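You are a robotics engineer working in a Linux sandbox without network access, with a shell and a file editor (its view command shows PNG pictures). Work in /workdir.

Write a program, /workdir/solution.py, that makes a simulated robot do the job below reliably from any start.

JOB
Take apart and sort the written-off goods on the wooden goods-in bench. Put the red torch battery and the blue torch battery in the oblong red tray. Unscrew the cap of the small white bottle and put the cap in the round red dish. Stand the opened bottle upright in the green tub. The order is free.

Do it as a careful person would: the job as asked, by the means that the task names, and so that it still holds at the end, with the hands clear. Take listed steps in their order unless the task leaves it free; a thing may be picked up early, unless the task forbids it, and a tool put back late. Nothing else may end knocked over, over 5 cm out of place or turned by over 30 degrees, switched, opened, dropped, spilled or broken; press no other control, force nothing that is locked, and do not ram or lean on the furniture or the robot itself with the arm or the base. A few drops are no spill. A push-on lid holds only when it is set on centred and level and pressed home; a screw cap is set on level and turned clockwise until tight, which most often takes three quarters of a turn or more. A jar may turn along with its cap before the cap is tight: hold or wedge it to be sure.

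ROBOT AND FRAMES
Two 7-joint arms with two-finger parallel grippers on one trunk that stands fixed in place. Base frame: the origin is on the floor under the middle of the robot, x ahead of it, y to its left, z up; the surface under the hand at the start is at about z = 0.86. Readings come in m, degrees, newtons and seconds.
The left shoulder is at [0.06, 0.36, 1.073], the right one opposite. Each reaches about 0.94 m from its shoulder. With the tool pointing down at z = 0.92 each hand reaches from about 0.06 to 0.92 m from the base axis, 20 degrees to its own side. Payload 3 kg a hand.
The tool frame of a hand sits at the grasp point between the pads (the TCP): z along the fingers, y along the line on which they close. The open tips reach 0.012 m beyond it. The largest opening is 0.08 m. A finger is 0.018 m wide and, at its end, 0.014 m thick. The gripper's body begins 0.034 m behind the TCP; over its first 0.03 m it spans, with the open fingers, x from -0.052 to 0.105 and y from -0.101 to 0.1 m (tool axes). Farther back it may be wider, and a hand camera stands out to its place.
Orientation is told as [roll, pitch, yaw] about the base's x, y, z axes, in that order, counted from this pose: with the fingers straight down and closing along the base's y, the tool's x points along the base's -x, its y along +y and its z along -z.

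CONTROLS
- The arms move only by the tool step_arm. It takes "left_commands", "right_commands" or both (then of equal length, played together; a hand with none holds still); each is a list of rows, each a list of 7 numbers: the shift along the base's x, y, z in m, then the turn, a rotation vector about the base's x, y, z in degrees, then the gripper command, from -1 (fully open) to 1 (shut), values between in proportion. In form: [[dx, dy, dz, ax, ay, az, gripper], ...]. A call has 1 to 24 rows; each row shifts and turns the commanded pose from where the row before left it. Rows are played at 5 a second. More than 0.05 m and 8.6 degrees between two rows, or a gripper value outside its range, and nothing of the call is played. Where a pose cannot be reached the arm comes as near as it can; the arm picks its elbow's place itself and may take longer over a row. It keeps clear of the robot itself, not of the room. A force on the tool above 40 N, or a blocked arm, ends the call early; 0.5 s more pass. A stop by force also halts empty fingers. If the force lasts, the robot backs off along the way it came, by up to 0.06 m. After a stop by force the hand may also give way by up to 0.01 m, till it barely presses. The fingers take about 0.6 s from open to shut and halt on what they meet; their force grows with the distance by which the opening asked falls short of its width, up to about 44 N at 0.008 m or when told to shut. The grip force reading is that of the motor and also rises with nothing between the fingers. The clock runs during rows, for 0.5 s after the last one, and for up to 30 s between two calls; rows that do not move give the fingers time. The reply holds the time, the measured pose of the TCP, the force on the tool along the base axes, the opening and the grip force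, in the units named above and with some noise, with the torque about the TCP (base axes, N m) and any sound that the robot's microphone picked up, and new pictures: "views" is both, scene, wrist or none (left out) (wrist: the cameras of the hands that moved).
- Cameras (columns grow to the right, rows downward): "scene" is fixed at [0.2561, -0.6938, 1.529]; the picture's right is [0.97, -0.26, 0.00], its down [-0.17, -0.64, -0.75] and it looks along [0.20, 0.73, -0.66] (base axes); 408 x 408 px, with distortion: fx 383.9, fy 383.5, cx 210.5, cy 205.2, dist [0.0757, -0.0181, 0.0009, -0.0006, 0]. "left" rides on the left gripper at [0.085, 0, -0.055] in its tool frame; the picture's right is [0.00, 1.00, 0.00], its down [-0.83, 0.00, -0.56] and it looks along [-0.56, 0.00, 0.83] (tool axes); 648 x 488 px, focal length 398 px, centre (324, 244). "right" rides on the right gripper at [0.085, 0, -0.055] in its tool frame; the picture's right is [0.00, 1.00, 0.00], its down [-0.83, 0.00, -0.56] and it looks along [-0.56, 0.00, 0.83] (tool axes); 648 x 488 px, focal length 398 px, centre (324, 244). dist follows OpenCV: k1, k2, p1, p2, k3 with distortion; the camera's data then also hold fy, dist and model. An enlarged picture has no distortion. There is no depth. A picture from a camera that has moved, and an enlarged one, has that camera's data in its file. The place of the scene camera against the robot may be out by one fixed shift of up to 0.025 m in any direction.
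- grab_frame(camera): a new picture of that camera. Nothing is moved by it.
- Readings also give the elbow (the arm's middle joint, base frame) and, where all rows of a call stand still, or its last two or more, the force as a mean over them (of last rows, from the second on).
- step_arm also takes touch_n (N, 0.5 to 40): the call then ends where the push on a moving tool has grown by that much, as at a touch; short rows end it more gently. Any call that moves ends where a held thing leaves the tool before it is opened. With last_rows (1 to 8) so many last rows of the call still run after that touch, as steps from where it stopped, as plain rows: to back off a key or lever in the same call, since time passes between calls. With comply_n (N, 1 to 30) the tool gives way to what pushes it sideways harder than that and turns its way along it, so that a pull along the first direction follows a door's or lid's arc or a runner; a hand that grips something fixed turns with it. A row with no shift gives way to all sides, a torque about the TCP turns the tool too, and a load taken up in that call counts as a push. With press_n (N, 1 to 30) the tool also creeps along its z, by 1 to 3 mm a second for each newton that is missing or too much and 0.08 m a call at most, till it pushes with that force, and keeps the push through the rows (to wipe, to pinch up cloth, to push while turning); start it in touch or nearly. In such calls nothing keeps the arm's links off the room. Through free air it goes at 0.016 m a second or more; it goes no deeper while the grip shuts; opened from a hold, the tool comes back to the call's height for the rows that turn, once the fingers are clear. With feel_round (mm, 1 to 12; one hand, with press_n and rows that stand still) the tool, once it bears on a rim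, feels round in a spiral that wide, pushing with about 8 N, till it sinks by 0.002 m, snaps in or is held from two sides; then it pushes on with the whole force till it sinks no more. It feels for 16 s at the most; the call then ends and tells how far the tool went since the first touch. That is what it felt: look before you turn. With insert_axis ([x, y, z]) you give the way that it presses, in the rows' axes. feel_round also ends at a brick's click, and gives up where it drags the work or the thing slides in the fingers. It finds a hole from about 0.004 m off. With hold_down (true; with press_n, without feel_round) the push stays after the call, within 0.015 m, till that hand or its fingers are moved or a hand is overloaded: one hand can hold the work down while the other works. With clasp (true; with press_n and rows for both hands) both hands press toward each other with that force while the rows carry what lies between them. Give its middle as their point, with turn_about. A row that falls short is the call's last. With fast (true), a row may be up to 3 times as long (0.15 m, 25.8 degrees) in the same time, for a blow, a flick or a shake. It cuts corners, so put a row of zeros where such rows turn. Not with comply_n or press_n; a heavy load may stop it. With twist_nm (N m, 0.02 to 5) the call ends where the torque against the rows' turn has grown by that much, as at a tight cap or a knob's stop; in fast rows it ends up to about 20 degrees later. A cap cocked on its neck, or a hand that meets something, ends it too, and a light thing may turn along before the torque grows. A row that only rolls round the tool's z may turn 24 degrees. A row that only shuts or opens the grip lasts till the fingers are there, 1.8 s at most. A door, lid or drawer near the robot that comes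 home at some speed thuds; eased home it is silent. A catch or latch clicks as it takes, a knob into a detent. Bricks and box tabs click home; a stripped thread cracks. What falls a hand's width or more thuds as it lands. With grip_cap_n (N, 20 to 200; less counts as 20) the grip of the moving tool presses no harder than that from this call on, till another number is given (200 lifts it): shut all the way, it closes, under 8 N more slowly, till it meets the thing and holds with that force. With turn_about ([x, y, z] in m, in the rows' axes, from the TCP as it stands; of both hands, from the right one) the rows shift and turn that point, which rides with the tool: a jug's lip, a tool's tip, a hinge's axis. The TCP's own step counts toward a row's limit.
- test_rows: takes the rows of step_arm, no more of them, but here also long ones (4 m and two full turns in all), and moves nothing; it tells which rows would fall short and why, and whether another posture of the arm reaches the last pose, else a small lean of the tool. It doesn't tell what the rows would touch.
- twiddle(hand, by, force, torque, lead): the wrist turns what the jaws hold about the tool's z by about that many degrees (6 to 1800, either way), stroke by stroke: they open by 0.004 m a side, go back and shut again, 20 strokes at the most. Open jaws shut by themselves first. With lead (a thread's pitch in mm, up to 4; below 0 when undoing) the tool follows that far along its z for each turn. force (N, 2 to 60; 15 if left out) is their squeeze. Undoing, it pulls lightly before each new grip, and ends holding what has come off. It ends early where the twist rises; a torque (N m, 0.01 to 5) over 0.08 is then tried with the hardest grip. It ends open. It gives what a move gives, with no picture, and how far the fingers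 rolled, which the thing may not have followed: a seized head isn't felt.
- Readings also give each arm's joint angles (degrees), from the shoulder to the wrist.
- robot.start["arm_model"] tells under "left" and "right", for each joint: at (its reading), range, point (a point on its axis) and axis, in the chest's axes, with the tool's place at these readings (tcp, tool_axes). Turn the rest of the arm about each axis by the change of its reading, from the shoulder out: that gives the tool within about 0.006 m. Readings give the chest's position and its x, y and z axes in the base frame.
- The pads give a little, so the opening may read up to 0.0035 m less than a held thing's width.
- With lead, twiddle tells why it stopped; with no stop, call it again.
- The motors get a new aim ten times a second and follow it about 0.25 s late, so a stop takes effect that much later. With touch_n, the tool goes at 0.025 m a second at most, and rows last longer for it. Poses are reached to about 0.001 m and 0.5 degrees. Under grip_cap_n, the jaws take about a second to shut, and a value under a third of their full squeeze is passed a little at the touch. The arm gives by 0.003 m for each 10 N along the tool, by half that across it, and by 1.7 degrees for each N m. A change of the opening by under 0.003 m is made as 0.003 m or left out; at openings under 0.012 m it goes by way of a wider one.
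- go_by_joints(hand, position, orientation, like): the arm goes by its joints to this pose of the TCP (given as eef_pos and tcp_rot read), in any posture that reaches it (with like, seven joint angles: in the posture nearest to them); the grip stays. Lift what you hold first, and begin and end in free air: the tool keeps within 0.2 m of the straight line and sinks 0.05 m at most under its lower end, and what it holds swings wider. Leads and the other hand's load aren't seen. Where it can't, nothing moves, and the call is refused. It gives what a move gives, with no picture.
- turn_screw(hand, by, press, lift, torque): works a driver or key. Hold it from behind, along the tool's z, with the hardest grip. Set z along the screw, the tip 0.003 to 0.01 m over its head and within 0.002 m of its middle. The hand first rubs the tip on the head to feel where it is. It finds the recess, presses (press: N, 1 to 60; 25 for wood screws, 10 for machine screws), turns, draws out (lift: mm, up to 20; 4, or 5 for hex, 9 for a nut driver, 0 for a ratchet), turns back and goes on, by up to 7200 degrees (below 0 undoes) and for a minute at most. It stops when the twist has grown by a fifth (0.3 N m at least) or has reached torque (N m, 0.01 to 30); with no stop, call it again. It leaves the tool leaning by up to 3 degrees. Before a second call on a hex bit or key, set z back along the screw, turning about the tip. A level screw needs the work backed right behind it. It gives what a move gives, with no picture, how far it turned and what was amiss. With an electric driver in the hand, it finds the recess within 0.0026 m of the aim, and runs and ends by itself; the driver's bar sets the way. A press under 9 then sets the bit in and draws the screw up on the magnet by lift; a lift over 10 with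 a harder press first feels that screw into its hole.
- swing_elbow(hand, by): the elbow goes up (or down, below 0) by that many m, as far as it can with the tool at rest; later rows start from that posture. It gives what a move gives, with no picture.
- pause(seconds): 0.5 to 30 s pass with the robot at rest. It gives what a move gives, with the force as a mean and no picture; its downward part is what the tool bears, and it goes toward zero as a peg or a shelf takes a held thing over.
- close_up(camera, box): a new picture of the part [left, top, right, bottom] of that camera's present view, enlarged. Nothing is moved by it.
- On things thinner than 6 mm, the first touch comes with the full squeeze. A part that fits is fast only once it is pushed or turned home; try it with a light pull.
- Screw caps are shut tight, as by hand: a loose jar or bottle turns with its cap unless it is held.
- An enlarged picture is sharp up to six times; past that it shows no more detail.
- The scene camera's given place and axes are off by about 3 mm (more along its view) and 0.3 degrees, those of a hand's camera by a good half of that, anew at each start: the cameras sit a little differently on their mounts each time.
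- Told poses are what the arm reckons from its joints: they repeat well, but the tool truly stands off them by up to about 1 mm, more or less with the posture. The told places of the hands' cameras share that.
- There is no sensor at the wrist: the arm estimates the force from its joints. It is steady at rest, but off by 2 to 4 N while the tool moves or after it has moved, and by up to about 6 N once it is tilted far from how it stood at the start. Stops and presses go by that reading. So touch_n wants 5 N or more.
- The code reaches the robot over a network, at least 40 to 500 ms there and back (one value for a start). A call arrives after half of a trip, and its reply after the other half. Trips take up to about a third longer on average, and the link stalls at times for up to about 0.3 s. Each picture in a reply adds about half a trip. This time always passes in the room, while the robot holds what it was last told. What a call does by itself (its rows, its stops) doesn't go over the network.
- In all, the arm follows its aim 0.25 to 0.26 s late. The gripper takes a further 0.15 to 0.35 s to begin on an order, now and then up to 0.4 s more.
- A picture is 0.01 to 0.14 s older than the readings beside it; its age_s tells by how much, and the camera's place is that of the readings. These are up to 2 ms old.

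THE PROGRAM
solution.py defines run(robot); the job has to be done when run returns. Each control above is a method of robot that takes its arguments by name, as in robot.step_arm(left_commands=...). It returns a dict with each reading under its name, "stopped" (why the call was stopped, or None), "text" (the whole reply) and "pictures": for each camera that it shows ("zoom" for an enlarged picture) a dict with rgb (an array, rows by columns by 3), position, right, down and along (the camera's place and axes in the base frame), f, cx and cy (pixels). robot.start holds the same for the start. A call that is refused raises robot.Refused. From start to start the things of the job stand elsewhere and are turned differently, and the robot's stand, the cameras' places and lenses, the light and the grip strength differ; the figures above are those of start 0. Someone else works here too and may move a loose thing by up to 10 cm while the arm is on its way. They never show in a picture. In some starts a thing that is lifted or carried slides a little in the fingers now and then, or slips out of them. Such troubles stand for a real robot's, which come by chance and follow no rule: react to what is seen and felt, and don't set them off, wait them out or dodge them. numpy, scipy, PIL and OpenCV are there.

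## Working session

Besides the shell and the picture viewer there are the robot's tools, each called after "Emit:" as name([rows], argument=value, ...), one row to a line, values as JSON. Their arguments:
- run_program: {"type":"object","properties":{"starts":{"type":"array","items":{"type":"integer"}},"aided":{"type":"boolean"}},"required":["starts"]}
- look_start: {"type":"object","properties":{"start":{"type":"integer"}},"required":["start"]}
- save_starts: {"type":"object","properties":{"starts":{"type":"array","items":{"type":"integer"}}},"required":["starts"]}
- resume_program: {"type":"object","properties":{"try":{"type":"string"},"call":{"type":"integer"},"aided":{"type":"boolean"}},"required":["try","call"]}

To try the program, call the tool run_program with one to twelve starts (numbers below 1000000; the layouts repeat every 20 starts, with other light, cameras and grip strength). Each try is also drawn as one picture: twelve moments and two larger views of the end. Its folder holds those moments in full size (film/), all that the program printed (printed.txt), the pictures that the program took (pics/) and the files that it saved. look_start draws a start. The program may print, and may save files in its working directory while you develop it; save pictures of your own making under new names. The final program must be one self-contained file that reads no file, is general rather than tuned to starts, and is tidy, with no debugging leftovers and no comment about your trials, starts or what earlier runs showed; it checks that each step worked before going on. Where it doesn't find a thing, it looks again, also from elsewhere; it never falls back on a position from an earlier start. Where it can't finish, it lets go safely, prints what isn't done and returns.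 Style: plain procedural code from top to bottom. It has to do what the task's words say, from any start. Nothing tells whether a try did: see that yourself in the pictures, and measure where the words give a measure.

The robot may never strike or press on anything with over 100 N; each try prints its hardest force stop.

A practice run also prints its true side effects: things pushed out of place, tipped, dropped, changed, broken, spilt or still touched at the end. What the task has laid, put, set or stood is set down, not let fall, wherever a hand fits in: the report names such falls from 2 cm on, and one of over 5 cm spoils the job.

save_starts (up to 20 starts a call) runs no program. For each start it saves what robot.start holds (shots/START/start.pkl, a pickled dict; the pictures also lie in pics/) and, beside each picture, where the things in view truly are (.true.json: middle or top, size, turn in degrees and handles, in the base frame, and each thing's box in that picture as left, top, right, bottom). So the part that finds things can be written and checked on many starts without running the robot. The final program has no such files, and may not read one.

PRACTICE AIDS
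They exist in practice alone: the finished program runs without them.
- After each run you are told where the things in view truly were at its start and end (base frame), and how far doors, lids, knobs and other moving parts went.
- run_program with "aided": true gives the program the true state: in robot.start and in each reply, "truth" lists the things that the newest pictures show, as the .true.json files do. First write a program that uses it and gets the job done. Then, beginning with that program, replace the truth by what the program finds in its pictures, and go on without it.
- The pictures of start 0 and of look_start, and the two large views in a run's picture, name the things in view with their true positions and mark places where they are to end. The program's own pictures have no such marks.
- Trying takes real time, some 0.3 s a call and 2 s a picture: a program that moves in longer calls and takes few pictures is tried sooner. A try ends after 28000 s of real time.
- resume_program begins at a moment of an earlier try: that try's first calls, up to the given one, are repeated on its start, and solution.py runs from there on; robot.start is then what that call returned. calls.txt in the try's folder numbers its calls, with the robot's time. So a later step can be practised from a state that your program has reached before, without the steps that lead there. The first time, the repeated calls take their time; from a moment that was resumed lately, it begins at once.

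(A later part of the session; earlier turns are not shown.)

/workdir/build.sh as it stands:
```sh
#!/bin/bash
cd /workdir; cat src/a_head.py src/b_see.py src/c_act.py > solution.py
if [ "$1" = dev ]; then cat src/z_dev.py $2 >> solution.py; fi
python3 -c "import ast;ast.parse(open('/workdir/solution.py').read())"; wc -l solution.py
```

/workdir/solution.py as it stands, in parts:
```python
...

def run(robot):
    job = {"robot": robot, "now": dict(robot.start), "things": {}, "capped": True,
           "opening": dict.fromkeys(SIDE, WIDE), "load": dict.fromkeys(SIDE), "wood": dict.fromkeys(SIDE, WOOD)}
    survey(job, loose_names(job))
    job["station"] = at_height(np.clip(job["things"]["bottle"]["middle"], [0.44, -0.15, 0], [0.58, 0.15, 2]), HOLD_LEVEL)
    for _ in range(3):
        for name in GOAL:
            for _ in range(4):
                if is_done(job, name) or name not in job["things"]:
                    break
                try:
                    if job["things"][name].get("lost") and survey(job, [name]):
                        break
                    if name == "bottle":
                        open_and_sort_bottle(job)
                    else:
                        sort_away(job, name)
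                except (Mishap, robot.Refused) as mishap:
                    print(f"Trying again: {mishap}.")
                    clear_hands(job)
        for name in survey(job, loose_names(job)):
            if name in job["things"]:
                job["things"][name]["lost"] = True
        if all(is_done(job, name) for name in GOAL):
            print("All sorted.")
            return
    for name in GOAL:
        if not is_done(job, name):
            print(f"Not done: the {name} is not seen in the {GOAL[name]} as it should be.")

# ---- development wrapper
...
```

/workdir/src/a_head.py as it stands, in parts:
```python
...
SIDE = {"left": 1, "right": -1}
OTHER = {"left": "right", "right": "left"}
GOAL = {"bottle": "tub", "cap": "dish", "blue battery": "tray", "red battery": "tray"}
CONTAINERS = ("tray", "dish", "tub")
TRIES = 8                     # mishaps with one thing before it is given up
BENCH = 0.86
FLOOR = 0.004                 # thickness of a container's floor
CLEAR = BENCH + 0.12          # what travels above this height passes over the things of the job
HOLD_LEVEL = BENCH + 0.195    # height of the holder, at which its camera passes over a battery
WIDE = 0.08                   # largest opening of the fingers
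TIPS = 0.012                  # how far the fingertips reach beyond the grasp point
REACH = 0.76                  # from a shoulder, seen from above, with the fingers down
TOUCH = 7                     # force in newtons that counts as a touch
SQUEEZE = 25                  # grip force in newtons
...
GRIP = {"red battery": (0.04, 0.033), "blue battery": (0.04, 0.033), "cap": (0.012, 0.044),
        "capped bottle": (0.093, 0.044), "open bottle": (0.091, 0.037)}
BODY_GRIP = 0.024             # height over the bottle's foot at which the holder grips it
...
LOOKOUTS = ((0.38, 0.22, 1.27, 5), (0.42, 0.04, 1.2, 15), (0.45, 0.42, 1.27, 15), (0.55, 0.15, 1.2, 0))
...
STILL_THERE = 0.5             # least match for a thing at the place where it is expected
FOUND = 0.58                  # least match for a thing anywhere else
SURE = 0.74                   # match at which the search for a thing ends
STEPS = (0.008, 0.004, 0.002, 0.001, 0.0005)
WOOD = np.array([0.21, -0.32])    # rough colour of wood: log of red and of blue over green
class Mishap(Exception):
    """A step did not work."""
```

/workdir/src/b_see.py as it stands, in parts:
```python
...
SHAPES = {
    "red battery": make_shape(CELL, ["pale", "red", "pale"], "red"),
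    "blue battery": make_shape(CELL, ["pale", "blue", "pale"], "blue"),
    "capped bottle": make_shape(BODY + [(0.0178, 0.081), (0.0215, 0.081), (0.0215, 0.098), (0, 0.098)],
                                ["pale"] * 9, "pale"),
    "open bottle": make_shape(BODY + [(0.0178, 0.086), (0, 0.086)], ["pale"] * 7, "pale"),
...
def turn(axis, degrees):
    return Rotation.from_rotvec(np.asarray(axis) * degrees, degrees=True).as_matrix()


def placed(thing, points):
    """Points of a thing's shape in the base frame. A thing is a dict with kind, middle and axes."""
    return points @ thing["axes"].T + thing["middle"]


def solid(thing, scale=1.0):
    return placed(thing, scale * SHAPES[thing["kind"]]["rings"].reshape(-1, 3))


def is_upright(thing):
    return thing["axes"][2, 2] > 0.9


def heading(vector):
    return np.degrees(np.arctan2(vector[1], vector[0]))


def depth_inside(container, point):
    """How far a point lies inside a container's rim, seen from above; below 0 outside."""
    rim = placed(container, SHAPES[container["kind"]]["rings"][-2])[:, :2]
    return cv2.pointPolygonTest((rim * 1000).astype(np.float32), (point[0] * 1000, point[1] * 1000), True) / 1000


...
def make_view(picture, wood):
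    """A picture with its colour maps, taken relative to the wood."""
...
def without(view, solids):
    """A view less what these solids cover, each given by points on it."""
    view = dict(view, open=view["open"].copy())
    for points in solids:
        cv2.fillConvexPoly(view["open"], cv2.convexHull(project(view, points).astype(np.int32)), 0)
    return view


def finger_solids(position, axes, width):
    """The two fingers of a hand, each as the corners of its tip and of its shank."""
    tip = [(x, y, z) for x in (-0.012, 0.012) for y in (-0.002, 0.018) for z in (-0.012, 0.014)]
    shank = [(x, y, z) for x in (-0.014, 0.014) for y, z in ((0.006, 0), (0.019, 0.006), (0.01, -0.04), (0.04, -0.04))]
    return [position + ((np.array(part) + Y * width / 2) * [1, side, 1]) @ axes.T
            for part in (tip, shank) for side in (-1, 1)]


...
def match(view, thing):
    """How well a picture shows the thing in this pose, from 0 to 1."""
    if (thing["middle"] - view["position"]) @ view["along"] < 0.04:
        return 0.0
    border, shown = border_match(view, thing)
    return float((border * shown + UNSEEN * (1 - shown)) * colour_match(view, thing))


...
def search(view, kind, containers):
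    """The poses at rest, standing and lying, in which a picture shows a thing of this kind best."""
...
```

View /workdir/v/m.png

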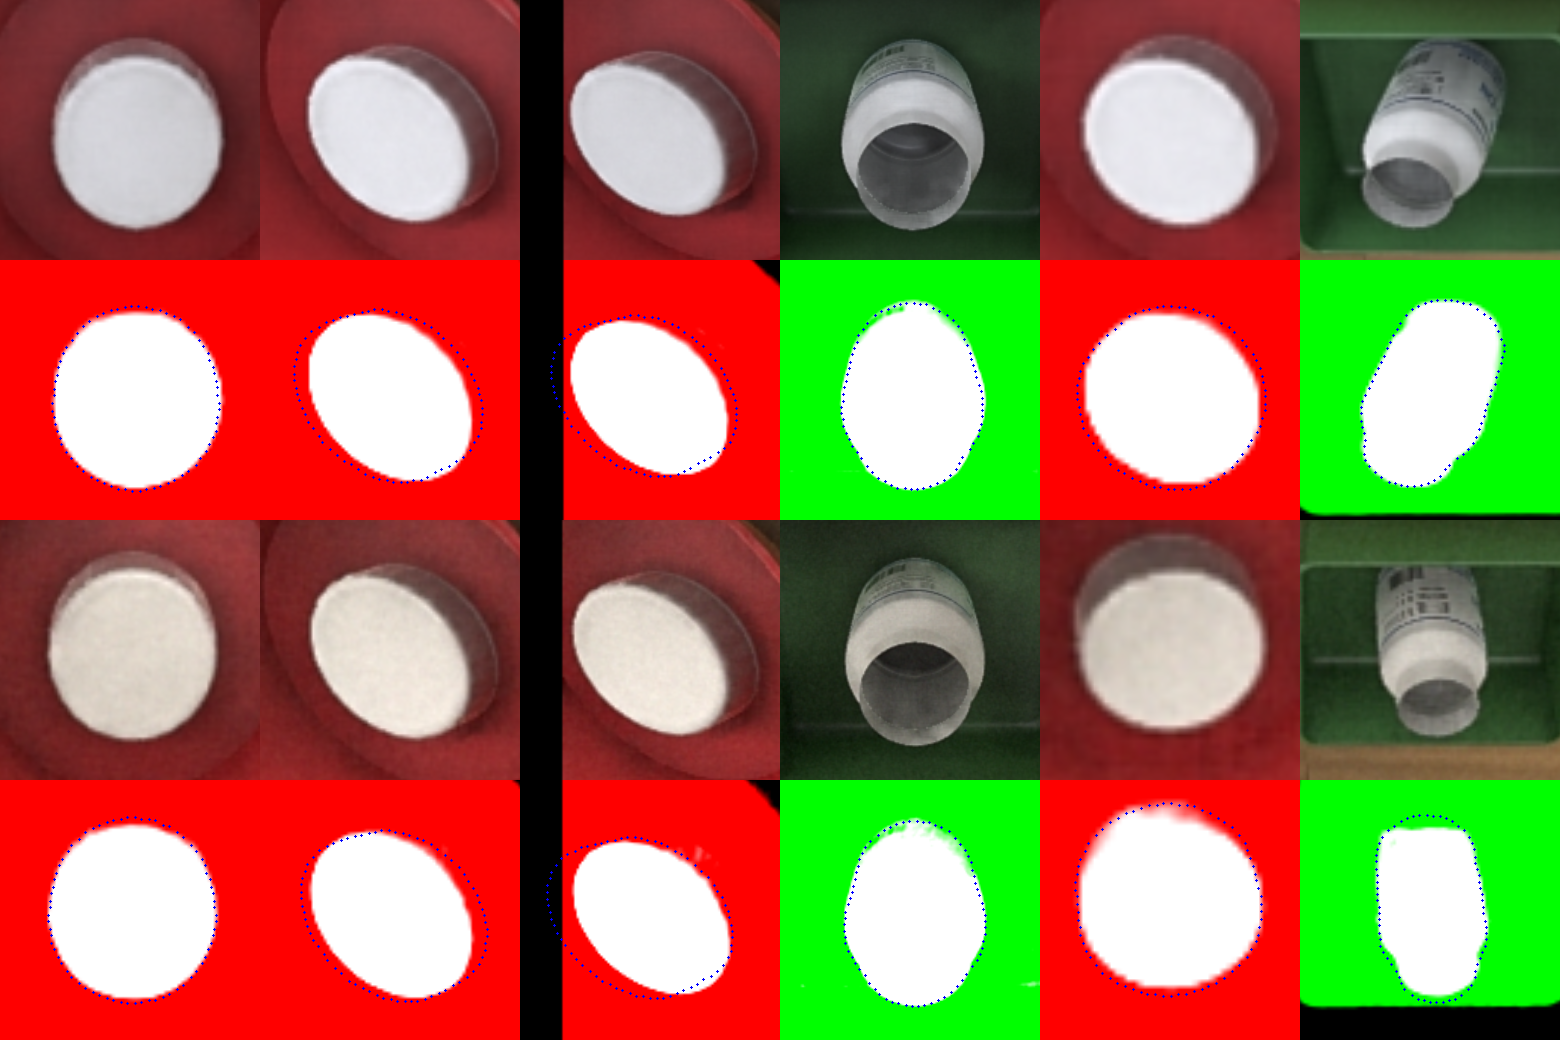

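```bash
cd /workdir && cat > src/c_act.py <<'E'


# ---------------------------------------------------------------- moving the hands

def tool_axes(yaw, pitch):
    return turn(Z, yaw) @ turn(Y, pitch) @ np.diag([-1.0, 1.0, -1.0])


def tool_pose(job, hand):
    turned = Rotation.from_euler("xyz", job["now"][hand + "_tcp_rot"], degrees=True).as_matrix()
    return np.array(job["now"][hand + "_eef_pos"]), turned @ tool_axes(0, 0)


def tool_angles(job, hand):
    """Yaw and pitch of a hand. The yaw counts the wrist's winding, so it may pass half a turn."""
    axes = tool_pose(job, hand)[1]
    yaw = heading(axes[:, 1]) - 90
    wound = SIDE[hand] * (job["now"][hand + "_joint angles"][6] - 20)
    yaw += 360 * round((wound - yaw) / 360)
    return yaw, np.degrees(np.arctan2(-axes[:, 2] @ turn(Z, yaw)[:, 0], -axes[2, 2]))


def is_level(job, hand):
    return tool_angles(job, hand)[1] < -20


def from_shoulder(hand, place):
    return np.asarray(place)[:2] - [0.06, 0.36 * SIDE[hand]]


def yaw_range(hand, place):
    """The yaws that the wrist's last joint allows at a place, with the fingers down."""
    return np.sort(heading(from_shoulder(hand, place)) + SIDE[hand] * np.array([-200, 110]))


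def width(job, hand):
    return job["now"][hand + "_gripper_width"]


def at_height(place, height):
    return np.array([place[0], place[1], height])


def play(job, hand, rows, **options):
    """Play rows of shifts and turns with the hand's present opening. Tells whether they ran to their end."""
    grip = 1 - 2 * job["opening"][hand] / WIDE
    rows = [[float(value) for value in (*row, grip)] for row in rows]
    for first in range(0, len(rows), 24):
        job["now"].update(job["robot"].step_arm(**{hand + "_commands": rows[first:first + 24]}, **options))
        if job["now"]["stopped"]:
            return False
    return True


def set_opening(job, hand, opening, force=SQUEEZE):
    job["opening"][hand] = min(opening, WIDE)
    play(job, hand, [np.zeros(6)] * 2, grip_cap_n=force)


def wait(job, seconds=0.5):
    job["now"].update(job["robot"].pause(seconds=seconds))


def check_holds(job):
    """Make sure that the hands still hold what they gripped."""
    for hand, load in job["load"].items():
        if load and width(job, hand) < 0.6 * load["width"]:
            job["things"][load["name"]] = dict(carried(job, hand), lost=True)
            job["load"][hand] = None
            raise Mishap(f"the {load['name']} slipped out of the {hand} hand")


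def move(job, hand, place, yaw=None, pitch=0, pace=0.03, feel=False):
    """Move a hand in a straight line. With feel it stops at a touch, and tells whether it arrived."""
    start, axes = tool_pose(job, hand)
    angles = np.array(tool_angles(job, hand))
    change = np.array([angles[0] if yaw is None else yaw, pitch]) - angles
    count = int(max(np.linalg.norm(place - start) / pace, np.abs(change).sum() / 7)) + 1
    rows = []
    for row in range(1, count + 1):
        before, axes = axes, tool_axes(*(angles + change * row / count))
        rows.append([*(place - start) / count, *Rotation.from_matrix(axes @ before.T).as_rotvec(degrees=True)])
    ended = play(job, hand, rows, **({"touch_n": TOUCH} if feel else {}))
    if not ended:
        wait(job, 1)
    check_holds(job)
    reached, reached_axes = tool_pose(job, hand)
    off = np.degrees(Rotation.from_matrix(reached_axes @ axes.T).magnitude())
    if (ended or not feel) and (np.linalg.norm(reached - place) > 0.008 or off > 5):
        raise Mishap(f"the {hand} hand did not get to {np.round(place, 3)}")
    return ended


def hang(job, hand):
    """How far the lowest point of a hand, or of its load, lies under the grasp point."""
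    load = job["load"][hand]
    return max(TIPS, solid(load)[:, 2].max()) if load else TIPS


def rise(job, hand, height):
    here = tool_pose(job, hand)[0]
    if here[2] < height - 0.005:
        move(job, hand, at_height(here, height), pace=0.02)


def travel(job, hand, place, yaw, pitch=0):
    """Go to a place with the fingers down: up, over what is in the way, and down."""
    level = CLEAR + hang(job, hand)
    if job["load"][OTHER[hand]] and np.linalg.norm((place - tool_pose(job, hand)[0])[:2]) > 0.05:
        level = max(level, HOLD_LEVEL + 0.08 + hang(job, hand))
    rise(job, hand, level)
    if not job["load"][hand]:
        job["opening"][hand] = WIDE
    if place[2] < level - 0.005:
        move(job, hand, at_height(place, level), yaw, pitch)
    move(job, hand, place, yaw, pitch)


def beside(job, hand, back, up=0.0):
    """A place on the way along which a hand comes from its own side to where the bottle is opened."""
    return job["station"] + SIDE[hand] * back * Y + up * Z


def turn_level(job, hand):
    """Bring a hand level, camera below, pointing at the place where the bottle is opened."""
    travel(job, hand, beside(job, hand, 0.3, 0.12), -90 * SIDE[hand])
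    move(job, hand, beside(job, hand, 0.22, 0.08), -90 * SIDE[hand], -90)


def turn_down(job, hand):
    """Draw a level hand back and point its fingers down again."""
    if not is_level(job, hand):
        return
    here = tool_pose(job, hand)[0]
    if here[2] < HOLD_LEVEL + 0.05:
        move(job, hand, here + 0.06 * SIDE[hand] * Y, pitch=-90, pace=0.02)
        move(job, hand, beside(job, hand, 0.22, 0.08), pitch=-90)
    move(job, hand, beside(job, hand, 0.3, 0.12), -90 * SIDE[hand])


def park(job, hand):
    """Take a hand out of the way, unless it holds something."""
    place = np.array([0.38, 0.34 * SIDE[hand], 1.25])
    if not job["load"][hand] and np.linalg.norm(tool_pose(job, hand)[0] - place) > 0.01:
        turn_down(job, hand)
        travel(job, hand, place, 0)


# ---------------------------------------------------------------- looking

def kind_of(job, name):
    return name if name != "bottle" else "capped bottle" if job["capped"] else "open bottle"


def holds(job, hand, name):
    return bool(job["load"][hand]) and job["load"][hand]["name"] == name


def is_held(job, name):
    return any(holds(job, hand, name) for hand in SIDE)


def known(job):
    """The things that rest at a known place, by name."""
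    return {name: thing for name, thing in job["things"].items() if not thing.get("lost") and not is_held(job, name)}


def containers(job):
    return [thing for name, thing in known(job).items() if name in CONTAINERS]


def carried(job, hand):
    """A hand's load in the base frame."""
    position, axes = tool_pose(job, hand)
    load = job["load"][hand]
    return {"kind": load["kind"], "middle": position + axes @ load["middle"], "axes": axes @ load["axes"]}


def take_view(job, hand):
    """A view from a hand's camera, less its fingers and its load."""
    wait(job)
    check_holds(job)
    view = make_view(job["robot"].grab_frame(camera=hand)["pictures"][hand], job["wood"][hand])
    job["wood"][hand] = view["wood"]
    load = [solid(carried(job, hand), 1.2)] if job["load"][hand] else []
    return without(view, finger_solids(*tool_pose(job, hand), width(job, hand)) + load)


def lose(job, name, why):
    job["things"][name]["lost"] = True
    raise Mishap(f"the {name} {why}")


def track(job, view, name):
    """See that a thing is still about where it was, and note its exact pose. Gives how far off it was."""
    before = job["things"][name]
    thing = follow(view, before, containers(job))
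    off = np.linalg.norm(thing["middle"] - before["middle"])
    if thing["score"] < STILL_THERE or off > 0.03:
        lose(job, name, "is not where it was expected")
    job["things"][name] = thing
    return off


def note(job, view, name):
    """Search a view for a thing, and note it if it shows better than it did so far."""
    others = [solid(thing, 1.1) for other, thing in known(job).items()
              if name in GOAL and other in GOAL and other != name and match(view, thing) > STILL_THERE]
    others += [solid(carried(job, hand), 1.3) for hand in SIDE if job["load"][hand]]
    for thing in search(without(view, others), kind_of(job, name), containers(job)):
        if thing["score"] > known(job).get(name, {"score": FOUND})["score"]:
            job["things"][name] = thing


def find(job, names):
    """Look from high up for those of these things whose place is not known, from more places if need be."""
    names = [name for name in names if name not in known(job) and not is_held(job, name)]
    hands = [hand for hand in SIDE if not (job["load"][hand] and is_level(job, hand))]
    rounds = [[(hand, [x, y * SIDE[hand], z], pitch) for hand in hands] for x, y, z, pitch in LOOKOUTS]
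    for last in (job["things"][name]["middle"] for name in names if name in job["things"]):
        hand = max(hands, key=lambda hand: (bool(job["load"][hand]), SIDE[hand] * last[1]))
        rounds.insert(0, [(hand, np.clip(last - 0.05 * X, [0.33, -0.5, 1.21], [0.6, 0.5, 1.21]), 0)])
    for lookouts in rounds:
        if all(known(job).get(name, {"score": 0})["score"] > SURE for name in names):
            break
        views = []
        for hand, place, pitch in lookouts:
            park(job, OTHER[hand])
            turn_down(job, hand)
            travel(job, hand, np.array(place), 0, pitch)
            views.append(take_view(job, hand))
        for name in names:
            for view in views:
                note(job, view, name)
    missing = [name for name in names if name not in known(job)]
    if missing:
        raise Mishap(f"the {missing[0]} is not to be seen")


def look_into(job, hand, target, height, yaw=0):
    """Take a view of a whole container from this height, and note where it is."""
    box = job["things"][target]
    back = (SHAPES[target]["radius"] - 0.06) * turn(Z, yaw)[:, 0]
    travel(job, hand, at_height(box["middle"] - back, height), yaw)
    view = take_view(job, hand)
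    track(job, view, target)
    return view


def is_done(job, name):
    things = known(job)
    if name not in things or GOAL[name] not in things or depth_inside(things[GOAL[name]], things[name]["middle"]) < 0.012:
        return False
    return name != "bottle" or (is_upright(things[name]) and not job["capped"])


# ---------------------------------------------------------------- picking up and setting down

def obstacles(job, name):
    """Points on the known things other than this one."""
    things = [thing for other, thing in known(job).items() if other != name]
    things += [carried(job, hand) for hand in SIDE if job["load"][hand] and not holds(job, hand, name)]
    points = [np.zeros((1, 3))]
    for thing in things:
        shape = SHAPES[thing["kind"]]
        if thing["kind"] in CONTAINERS:
            points.append(placed(thing, shape["rings"][-2]))
        else:
            points += [solid(thing), placed(thing, shape["spots"])]
    return np.vstack(points)


def room(points, place, yaw, opening, load_radius=0.0):
    """The gap that a hand, come down from above to this place, keeps from the points."""
    local = (points - place) @ tool_axes(yaw, 0)
    gaps = []
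    for back, front, across, lowest in ((-0.01, 0.01, opening / 2 + 0.02, TIPS), (-0.052, 0.04, 0.102, -0.034),
                                        (0.0, 0.105, 0.025, -0.034)):
        gaps.append(np.max([back - local[:, 0], local[:, 0] - front, np.abs(local[:, 1]) - across,
                            local[:, 2] - lowest], axis=0).min())
    if load_radius:
        gaps.append(np.hypot(local[:, 0], local[:, 1]).min() - load_radius)
    return min(gaps)


def plan_grip(job, hand, name, liked_yaw):
    """Place, yaw and width at which to grip a thing from above."""
    thing = job["things"][name]
    shape, axis = SHAPES[thing["kind"]], thing["axes"][:, 2]
    low, high = yaw_range(hand, thing["middle"])
    if is_upright(thing):
        height, size = GRIP[thing["kind"]]
        place = thing["middle"] + (height - shape["height"] / 2) * Z
        yaws = [yaw for yaw in range(-180, 181, 15) if low <= yaw <= high]
    else:
        place, size = thing["middle"] + 0.002 * Z, 2 * shape["radius"]
        yaws = heading(axis) + np.arange(-360, 361, 360 if name == "bottle" else 180)
        beyond = np.abs(yaws - np.clip(yaws, low, high))
        yaws = np.clip(yaws[beyond == beyond.min()], low, high)
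        if name == "bottle":
            place = place + (BODY_GRIP - shape["height"] / 2) * axis
    points = obstacles(job, name)
    yaw = max(yaws, key=lambda yaw: min(room(points, place, yaw, size + 0.026), 0.015) - 3e-5 * abs(yaw - liked_yaw))
    return at_height(place, max(place[2], BENCH + FLOOR + TIPS + 0.001)), yaw, size


def close_on(job, hand, name, thing, sizes):
    """Shut the fingers on a thing that should be one of these widths; if it is not, open them again."""
    opening = job["opening"][hand]
    set_opening(job, hand, 0)
    wait(job)
    if np.abs(width(job, hand) + 0.001 - np.array(sizes)).min() > 0.005:
        set_opening(job, hand, opening)
        raise Mishap(f"the {hand} hand got no grip on the {name}")
    position, axes = tool_pose(job, hand)
    job["load"][hand] = {"name": name, "kind": thing["kind"], "width": width(job, hand),
                         "middle": (thing["middle"] - position) @ axes * [1, 0, 1], "axes": axes.T @ thing["axes"]}


def set_capped(job, capped):
    """Note whether the cap is on the bottle."""
    job["capped"] = capped
    job["things"].pop("cap", None)
    for load in job["load"].values():
        if load and load["name"] == "bottle":
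            growth = SHAPES[kind_of(job, "bottle")]["height"] - SHAPES[load["kind"]]["height"]
            load.update(kind=kind_of(job, "bottle"), middle=load["middle"] + growth / 2 * load["axes"][:, 2])


def close_on_top(job, hand, bottle):
    """Grip the top of the standing bottle. Its width tells whether the cap is on."""
    cap, neck = GRIP["capped bottle"][1], GRIP["open bottle"][1]
    close_on(job, hand, "bottle", bottle, (cap, neck))
    capped = width(job, hand) > (cap + neck) / 2
    if capped != job["capped"]:
        set_capped(job, capped)


def pick(job, hand, name):
    """Grip a thing from above, looking at it again and again on the way down, and lift it."""
    top = solid(job["things"][name])[:, 2].max()
    place, yaw, size = plan_grip(job, hand, name, 0)
    travel(job, hand, at_height(place, top + 0.11), yaw)
    for height in (top + 0.11, max(top + 0.03, BENCH + 0.08)):
        move(job, hand, at_height(place, height), yaw)
        track(job, take_view(job, hand), name)
        place, yaw, size = plan_grip(job, hand, name, yaw)
        job["opening"][hand] = min(size + 0.026, WIDE)
        move(job, hand, at_height(place, height), yaw)
    if not move(job, hand, place, yaw, pace=0.005, feel=True):
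        lose(job, name, "could not be reached without touching something")
    if track(job, take_view(job, hand), name) > 0.009:
        raise Mishap(f"the {name} has moved")
    thing = job["things"][name]
    job["things"][name] = dict(thing, lost=True)
    if name == "bottle" and is_upright(thing):
        close_on_top(job, hand, thing)
    else:
        close_on(job, hand, name, thing, size)
    rise(job, hand, CLEAR + hang(job, hand))


def plan_spot(job, hand, target):
    """Place and yaw of a hand at which its load rests in a container, or on the bench if there is none."""
    load = job["load"][hand]
    shape = SHAPES[load["kind"]]
    if target:
        box = job["things"][target]
        shifts = (0.015, -0.045, 0.045, -0.015) if target == "tray" else (0,)
        spots = [box["middle"] + shift * box["axes"][:, 0] * np.sign(box["axes"][0, 0] + 1e-6) for shift in shifts]
    else:
        spots = [job["station"] + [x, y, 0] for x in (0, -0.04, 0.04, -0.08) for y in (0, 0.04, -0.04, 0.08, -0.08)]
    height = BENCH + (FLOOR if target else 0) + hang(job, hand)
    radius = np.hypot(*solid(load)[:, :2].T).max()
    points = obstacles(job, load["name"])
    options = [(at_height(spot, height), yaw) for spot in spots for yaw in sorted(range(-90, 91, 15), key=abs)
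               if yaw_range(hand, spot)[0] <= yaw <= yaw_range(hand, spot)[1]]
    enough = 0.01 if target else 0.03
    gaps = [min(room(points, *option, load["width"] + 0.01, radius), enough) - 3e-5 * abs(option[1]) for option in options]
    return options[np.argmax(gaps)]


def lower(job, hand, place):
    """Lower a load till it rests."""
    lowest = max(place[2] - 0.004, place[2] - hang(job, hand) + TIPS + 0.002)
    if move(job, hand, place + 0.008 * Z, pace=0.004, feel=True):
        move(job, hand, at_height(place, lowest), pace=0.0015, feel=True)
    if tool_pose(job, hand)[0][2] > place[2] + 0.028:
        raise Mishap(f"something is in the way of the {job['load'][hand]['name']}")


def let_go(job, hand):
    """Open the fingers, only a little so that they do not jam in a container, and rise clear."""
    load = job["load"][hand]
    job["things"][load["name"]] = carried(job, hand)
    job["load"][hand] = None
    set_opening(job, hand, load["width"] + (0.008 if load["name"] == "cap" else 0.016))
    move(job, hand, tool_pose(job, hand)[0] + 0.05 * Z, pace=0.01)
    rise(job, hand, CLEAR + TIPS)


def put(job, hand, target):
    """Set a hand's load down in a container, and see that it is in there."""
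    name = job["load"][hand]["name"]
    find(job, [target])
    look_into(job, hand, target, CLEAR + hang(job, hand), plan_spot(job, hand, target)[1])
    place, yaw = plan_spot(job, hand, target)
    move(job, hand, at_height(place, CLEAR + hang(job, hand)), yaw)
    move(job, hand, place + 0.075 * Z, yaw, pace=0.02)
    if track(job, take_view(job, hand), target) > 0.015:
        raise Mishap(f"the {target} has moved")
    lower(job, hand, place)
    let_go(job, hand)
    confirm(job, hand, [name])


def confirm(job, hand, names):
    """See from above that these things are in their container."""
    rise(job, hand, BENCH + 0.29)
    view = look_into(job, hand, GOAL[names[0]], BENCH + 0.29)
    for name in names:
        track(job, view, name)
        if not is_done(job, name):
            raise Mishap(f"the {name} is not in the {GOAL[name]} as it should be")


def put_aside(job, hand):
    """Set a hand's load down at a free place on the bench."""
    turn_down(job, hand)
    place, yaw = plan_spot(job, hand, None)
    travel(job, hand, place + 0.1 * Z, yaw)
    lower(job, hand, place)
    let_go(job, hand)


def nearer_hand(place):
    return "left" if place[1] > 0 else "right"


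def fetch(job, hand, name):
    """Pick a thing up. If it is out of this hand's reach, the other hand first brings it to the middle."""
    distance = {side: np.linalg.norm(from_shoulder(side, job["things"][name]["middle"])) for side in SIDE}
    if distance[hand] > max(REACH, distance[OTHER[hand]]):
        park(job, hand)
        pick(job, OTHER[hand], name)
        put_aside(job, OTHER[hand])
    park(job, OTHER[hand])
    turn_down(job, hand)
    pick(job, hand, name)


# ---------------------------------------------------------------- opening the bottle

def release_body(job, holder):
    job["load"][holder] = None
    set_opening(job, holder, WIDE)


def hand_over(job, top, holder):
    """The holder grips the body of the bottle that hangs from the top hand."""
    if not is_level(job, holder):
        park(job, holder)
        travel(job, top, job["station"] + (GRIP["capped bottle"][0] - BODY_GRIP) * Z, 0)
        turn_level(job, holder)
        move(job, holder, beside(job, holder, 0.06), pitch=-90)
    move(job, top, job["station"] + (GRIP["capped bottle"][0] - BODY_GRIP) * Z, 0, pace=0.01)
    if not move(job, holder, beside(job, holder, 0.002), pitch=-90, pace=0.005, feel=True):
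        turn_down(job, holder)
        raise Mishap("something is in the way of the hand that is to hold the bottle")
    close_on(job, holder, "bottle", carried(job, top), 2 * SHAPES["open bottle"]["radius"])


def see_in_holder(job, top, holder):
    """Measure with the top hand's camera how the bottle sits in the holder, where it may have slid."""
    bottle = carried(job, holder)
    view = take_view(job, top)
    grip = tool_pose(job, holder)[0]
    guesses = [dict(bottle, middle=grip + turn(X, tilt) @ (bottle["middle"] - grip) - slide * Z, axes=turn(X, tilt) @ bottle["axes"])
               for slide in (0, 0.008, 0.016) for tilt in (0, -10, 10, -20, 20, -35, 35)]
    guesses.sort(key=lambda guess: -match(view, guess))
    bottle = max((refine(view, guess, [Y, Z], [X], STEPS[1:]) for guess in guesses[:4]), key=lambda thing: thing["score"])
    if bottle["score"] < STILL_THERE:
        raise Mishap("the bottle is not seen in the hand that holds it")
    position, axes = tool_pose(job, holder)
    job["load"][holder].update(middle=(bottle["middle"] - position) @ axes, axes=axes.T @ bottle["axes"])


def top_of(bottle):
    return placed(bottle, (GRIP[bottle["kind"]][0] - SHAPES[bottle["kind"]]["height"] / 2) * Z)


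def take_top(job, top, holder):
    """The top hand grips the cap, or the neck, of the bottle in the holder, which first sets it upright."""
    travel(job, top, job["station"] + 0.14 * Z, 0)
    for _ in range(3):
        see_in_holder(job, top, holder)
        axis = carried(job, holder)["axes"][:, 2]
        lean = np.degrees(np.arctan2(SIDE[holder] * axis[1], axis[2]))
        if abs(lean) < 6:
            break
        move(job, holder, job["station"], pitch=np.clip(tool_angles(job, holder)[1] - lean, -115, -65))
    place = top_of(carried(job, holder))
    job["opening"][top] = GRIP["capped bottle"][1] + 0.024
    move(job, top, place + 0.03 * Z)
    if not move(job, top, place, pace=0.005, feel=True):
        raise Mishap("something is in the way of the hand that is to grip the bottle's top")
    close_on_top(job, top, carried(job, holder))


def unscrew(job, top, holder):
    """Turn the cap off the bottle that both hands hold, and lift it clear."""
    size = job["load"][top]["width"]
    set_opening(job, holder, 0, job["holding force"])
    job["load"][top] = None
    job["now"].update(job["robot"].twiddle(hand=top, by=-720, force=SQUEEZE, torque=2, lead=-3))
    gripped = abs(width(job, top) - size) < 0.003
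    if gripped and move(job, top, tool_pose(job, top)[0] + 0.03 * Z, pace=0.004, feel=True):
        set_capped(job, False)
        job["load"][top] = {"name": "cap", "kind": "cap", "width": size, "middle": 0.004 * Z, "axes": tool_axes(0, 0)}
        check_holds(job)
        return
    job["holding force"] = 200
    set_opening(job, top, size + 0.02)
    raise Mishap("the cap has not come off")


# ---------------------------------------------------------------- the job

def sort_away(job, name):
    """Take a loose thing to its container."""
    hand = nearer_hand(job["things"][GOAL[name]]["middle"])
    if holds(job, OTHER[hand], name):
        put_aside(job, OTHER[hand])
    if not holds(job, hand, name):
        fetch(job, hand, name)
    put(job, hand, GOAL[name])


def sort_bottle(job):
    """Go on with the bottle from where it is, till its cap is off or, if that is so, till it stands in the tub."""
    top, holder = job["top"], OTHER[job["top"]]
    if not is_held(job, "bottle"):
        fetch(job, top if is_upright(job["things"]["bottle"]) else holder, "bottle")
    if job["load"][holder] and not job["load"][top]:
        if not is_level(job, holder):
            turn_level(job, holder)
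        if np.linalg.norm(tool_pose(job, holder)[0] - job["station"]) > 0.01:
            move(job, holder, job["station"], pitch=-90)
        take_top(job, top, holder)
    if job["load"][holder] and (not job["capped"] or tool_pose(job, top)[0][2] < HOLD_LEVEL + 0.064):
        release_body(job, holder)
    if job["capped"]:
        if not job["load"][holder]:
            hand_over(job, top, holder)
        unscrew(job, top, holder)
    else:
        park(job, holder)
        put(job, top, "tub")


def give_up(job, name):
    """Set a thing down on the bench if a hand still holds it."""
    if all(holds(job, hand, name) for hand in SIDE):
        release_body(job, OTHER[job["top"]])
    for hand in SIDE:
        if holds(job, hand, name):
            park(job, OTHER[hand])
            put_aside(job, hand)


def attempt(step, job, *arguments):
    """Run a step. Tells whether it worked, and prints why if not."""
    try:
        step(job, *arguments)
    except (Mishap, job["robot"].Refused) as mishap:
        print(f"Mishap: {mishap}.")
        return False
    return True


def work_on(job, name):
    find(job, [GOAL[name], name])
    if not is_done(job, name):
        sort_bottle(job) if name == "bottle" else sort_away(job, name)


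def run(robot):
    job = {"robot": robot, "now": dict(robot.start), "things": {}, "capped": True, "holding force": SQUEEZE,
           "opening": dict.fromkeys(SIDE, WIDE), "load": dict.fromkeys(SIDE), "wood": dict.fromkeys(SIDE, WOOD)}
    attempt(find, job, [*CONTAINERS, "bottle", "blue battery", "red battery"])
    bottle, tub = (job["things"].get(name, {"middle": np.zeros(3)})["middle"] for name in ("bottle", "tub"))
    job["station"] = np.clip(bottle, [0.44, -0.15, HOLD_LEVEL], [0.58, 0.15, HOLD_LEVEL])
    job["top"] = nearer_hand(tub)

    mishaps = dict.fromkeys(GOAL, 0)
    for _ in range(3):
        while True:
            names = [name for name in GOAL if not is_done(job, name) and not (name == "cap" and job["capped"])
                     and mishaps[name] < TRIES + 3 * is_held(job, name)]
            if not names:
                break
            name = min(names, key=lambda name: (not is_held(job, name), not holds(job, job["top"], name), mishaps[name]))
            if not attempt(work_on if mishaps[name] < TRIES else give_up, job, name):
                mishaps[name] += 1
        checks = [attempt(check_container, job, target) for target in CONTAINERS]
        if all(checks):
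            break
    for hand in SIDE:
        attempt(park, job, hand)

    for name, target in GOAL.items():
        print(f"{'Done' if is_done(job, name) else 'Not done'}: the {name} into the {target}.")
E
python3 - <<'E'
s=open('/workdir/src/c_act.py').read()
s=s.replace('''def run(robot):''','''def check_container(job, target):
    """See that what has been put in a container is still there."""
    names = [name for name in GOAL if GOAL[name] == target and is_done(job, name)]
    if names:
        hand = nearer_hand(job["things"][target]["middle"])
        park(job, OTHER[hand])
        confirm(job, hand, names)


def run(robot):''')
s=s.replace('''    if not is_done(job, name):
        sort_bottle(job) if name == "bottle" else sort_away(job, name)
''','''    if is_done(job, name):
        return
    if name == "bottle":
        sort_bottle(job)
    else:
        sort_away(job, name)
''')
open('/workdir/src/c_act.py','w').write(s)
E
cat > src/z_dev.py <<'E'

# ---- development wrapper
import pickle, sys, time, traceback
_real_run = run
_LOG = []
_OUT = open('dev.txt', 'w')
def _say(*a): print(*a, file=_OUT); _OUT.flush()
def _where():
    names=[f.name for f in traceback.extract_stack() if f.name in _FUNCS and f.name not in ('run','play','move','wait','set_opening','take_view','attempt','work_on')]
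    return '>'.join(names[-3:])
class _Spy:
    def __init__(s, r): s.r=r; s.start=r.start; s.Refused=r.Refused; s.n=0; _LOG.append(('start', r.start)); s.T={}; s.truth=r.start.get('truth',[]); s.t=0
    def __getattr__(s, name):
        def call(**kw):
            if s.n>900: raise SystemExit('too many calls')
            try: r=getattr(s.r,name)(**kw)
            except s.Refused as e: _say('REFUSED',name,e); raise
            s.n+=1; w=_where(); _LOG.append((w,r)); s.t=r.get('time',s.t)
            h=kw.get('hand') or kw.get('camera') or next((k[:-9] for k in kw if k.endswith('_commands')),None)
            extra=''.join(' ## '+l for l in r['text'].split('\n') if 'heard' in l or 'rolled' in l or 'strokes:' in l)
            if r.get('stopped'): extra+=' STOP '+r['stopped'][:75]
            if h and h+'_eef_pos' in r:
                _say(s.n,r['time'],w,h[0].upper(),r[h+'_eef_pos'],'yaw',round(r[h+'_tcp_rot'][2]),'F',r[h+'_contact_force'],'w',r[h+'_gripper_width'],'g',r[h+'_grasp_force'],'q',np.round(r[h+'_joint angles']).astype(int).tolist(),extra)
            elif extra: _say(s.n,name,extra)
            if r.get('truth'): s.truth=r['truth']
            return r
        return call
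_TN={'red battery':'torch battery','blue battery':'torch battery','bottle':'pill bottle','cap':'lid','dish':'ball dish','tray':'faulty goods tray','tub':'food waste tub'}
def _err(job,name,t):
    c=[x for x in job['robot'].truth if x['name']==_TN[name] and 'centre' in x]
    if not c: return ''
    m=t['middle']+(0.048-SHAPES[t['kind']]['height']/2)*t['axes'][:,2]*(name=='bottle')
    x=min(c,key=lambda x:np.linalg.norm(m-x['centre'])); return 'err %s tilt %s'%(((m-x['centre'])*1000).round().astype(int),x.get('tilt'))
def _desc(job,name,t): return ' '.join(map(str,(name,t['middle'].round(4),'U' if is_upright(t) else 'L%d'%heading(t['axes'][:,2]),round(t.get('score',0),2),_err(job,name,t))))
_note=note
def note(job, view, name):
    b=known(job).get(name); _note(job, view, name); t=known(job).get(name)
    _say('     note',_desc(job,name,t) if t is not b else name+' -')
_follow=follow; _last=[None]
def follow(*a): _last[0]=_follow(*a); return _last[0]
_track=track
def track(job, view, name):
    try: off=_track(job, view, name)
    except Mishap: _say('     track FAILED',_desc(job,name,_last[0])); raise
    _say('     track',_desc(job,name,_last[0]),'off %.1f'%(off*1000)); return off
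_refine=refine; _best=[None]
def refine(*a):
    t=_refine(*a)
    if _best[0] is None or t['score']>_best[0]['score']: _best[0]=t
    return t
_see=see_in_holder
def see_in_holder(job, top, holder):
    _best[0]=None
    try: _see(job, top, holder)
    finally:
        if _best[0]: _say('     in holder',_desc(job,'bottle',_best[0]),'axis',_best[0]['axes'][:,2].round(2))
_print=print; _R=[None]
def print(*a, **k):
    if not k:
        _print('PRINT',*a,file=_OUT)
        if str(a[0]).startswith('Done'): return
        a=('%.0f'%_R[0].t,)+a
    _print(*a, **k)
_FUNCS={k for k,v in globals().items() if callable(v) and not k.startswith('_')}
def run(robot):
    _R[0]=_Spy(robot)
    try: (globals().get('_test') or _real_run)(_R[0])
    except BaseException: _say(traceback.format_exc()); raise
    finally: pickle.dump(_LOG, open('log.pkl','wb'))
E
cat > lg.sh <<'E'
#!/bin/bash
# compact log view: lg.sh run from-regex count
sed -e 's/ q \[[^]]*\]//' -e 's/  */ /g' -e 's/stopped in //' -e 's/the force on the tool changed.*/touch/' -e 's/sort_bottle/sb/' -e 's/sort_away/sa/' $1/dev.txt | grep -v -E '^[0-9]+ [0-9.]+ [a-z_>]*(park|travel|rise|turn_down|turn_level) [^S]*$' | sed -n "/$2/,\$p" | head -${3:-30} | cut -c1-150
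E
./build.sh dev
```

```text
1007 solution.py
```

Emit:
run_program(starts=[4], aided=true)

```text
start 4: the program ran to its end; ended at 425 s after 267 calls; force stops 0; side effects: none; picture: runs/006_start4/film.png
truly, at the start (base frame, m): torch battery middle [0.37, 0.1, 0.89], turned 180.0 degrees; faulty goods tray top [0.43, 0.3, 0.864], turned 180.0 degrees; torch battery middle [0.49, 0.11, 0.89], turned 180.0 degrees; pill bottle middle [0.47, -0.05, 0.908], turned 180.0 degrees; ball dish top [0.45, -0.25, 0.864], turned 180.0 degrees; food waste tub top [0.62, -0.25, 0.863], turned 180.0 degrees; lid middle [0.47, -0.05, 0.95], turned 180.0 degrees; food waste tub middle [0.62, -0.25, 0.89], turned 180.0 degrees; ball dish middle [0.45, -0.25, 0.878], turned 180.0 degrees; rubber stamp middle [0.7, -0.1, 0.899], turned -90.0 degrees; faulty goods tray middle [0.43, 0.3, 0.882], turned 180.0 degrees; empty carton middle [0.7, 0.47, 0.95], turned -87.0 degrees; delivery note middle [0.65, 0.09, 0.86], turned -94.0 degrees; can press ram middle [0.669, -0.6, 1.091], slid to 0.0 (shut 0.0, open 0.105)
truly, at the end (base frame, m): torch battery middle [0.39, 0.029, 0.89], turned 165.0 degrees; faulty goods tray top [0.43, 0.3, 0.864], turned 180.0 degrees; torch battery middle [0.471, -0.052, 0.89], turned 180.0 degrees; pill bottle middle [0.619, -0.251, 0.912], turned -165.0 degrees; ball dish top [0.45, -0.25, 0.864], turned 180.0 degrees; food waste tub top [0.62, -0.25, 0.863], turned 180.0 degrees; faulty goods tray middle [0.43, 0.3, 0.882], turned 180.0 degrees; lid middle [0.449, -0.251, 0.873], turned -9.0 degrees; ball dish middle [0.45, -0.25, 0.878], turned 180.0 degrees; can press ram middle [0.669, -0.6, 1.091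], slid to 0.0 (shut 0.0, open 0.105)
truly, parts that move: can press ram slides from 0 (shut) to 105 (open) mm: 0 at the start, 0 to 0 on the way, 0 at the end
217 Mishap: the tray has moved.
226 Mishap: the tray has moved.
235 Mishap: the tray has moved.
243 Mishap: the tray has moved.
252 Mishap: the tray has moved.
257 Mishap: the tray is not where it was expected.
269 Mishap: the tray has moved.
278 Mishap: the tray has moved.
324 Mishap: the tray is not where it was expected.
337 Mishap: the tray has moved.
346 Mishap: the tray has moved.
354 Mishap: the tray has moved.
363 Mishap: the tray has moved.
372 Mishap: the tray has moved.
381 Mishap: the tray has moved.
389 Mishap: the tray has moved.
424 Not done: the blue battery into the tray.
424 Not done: the red battery into the tray.
```

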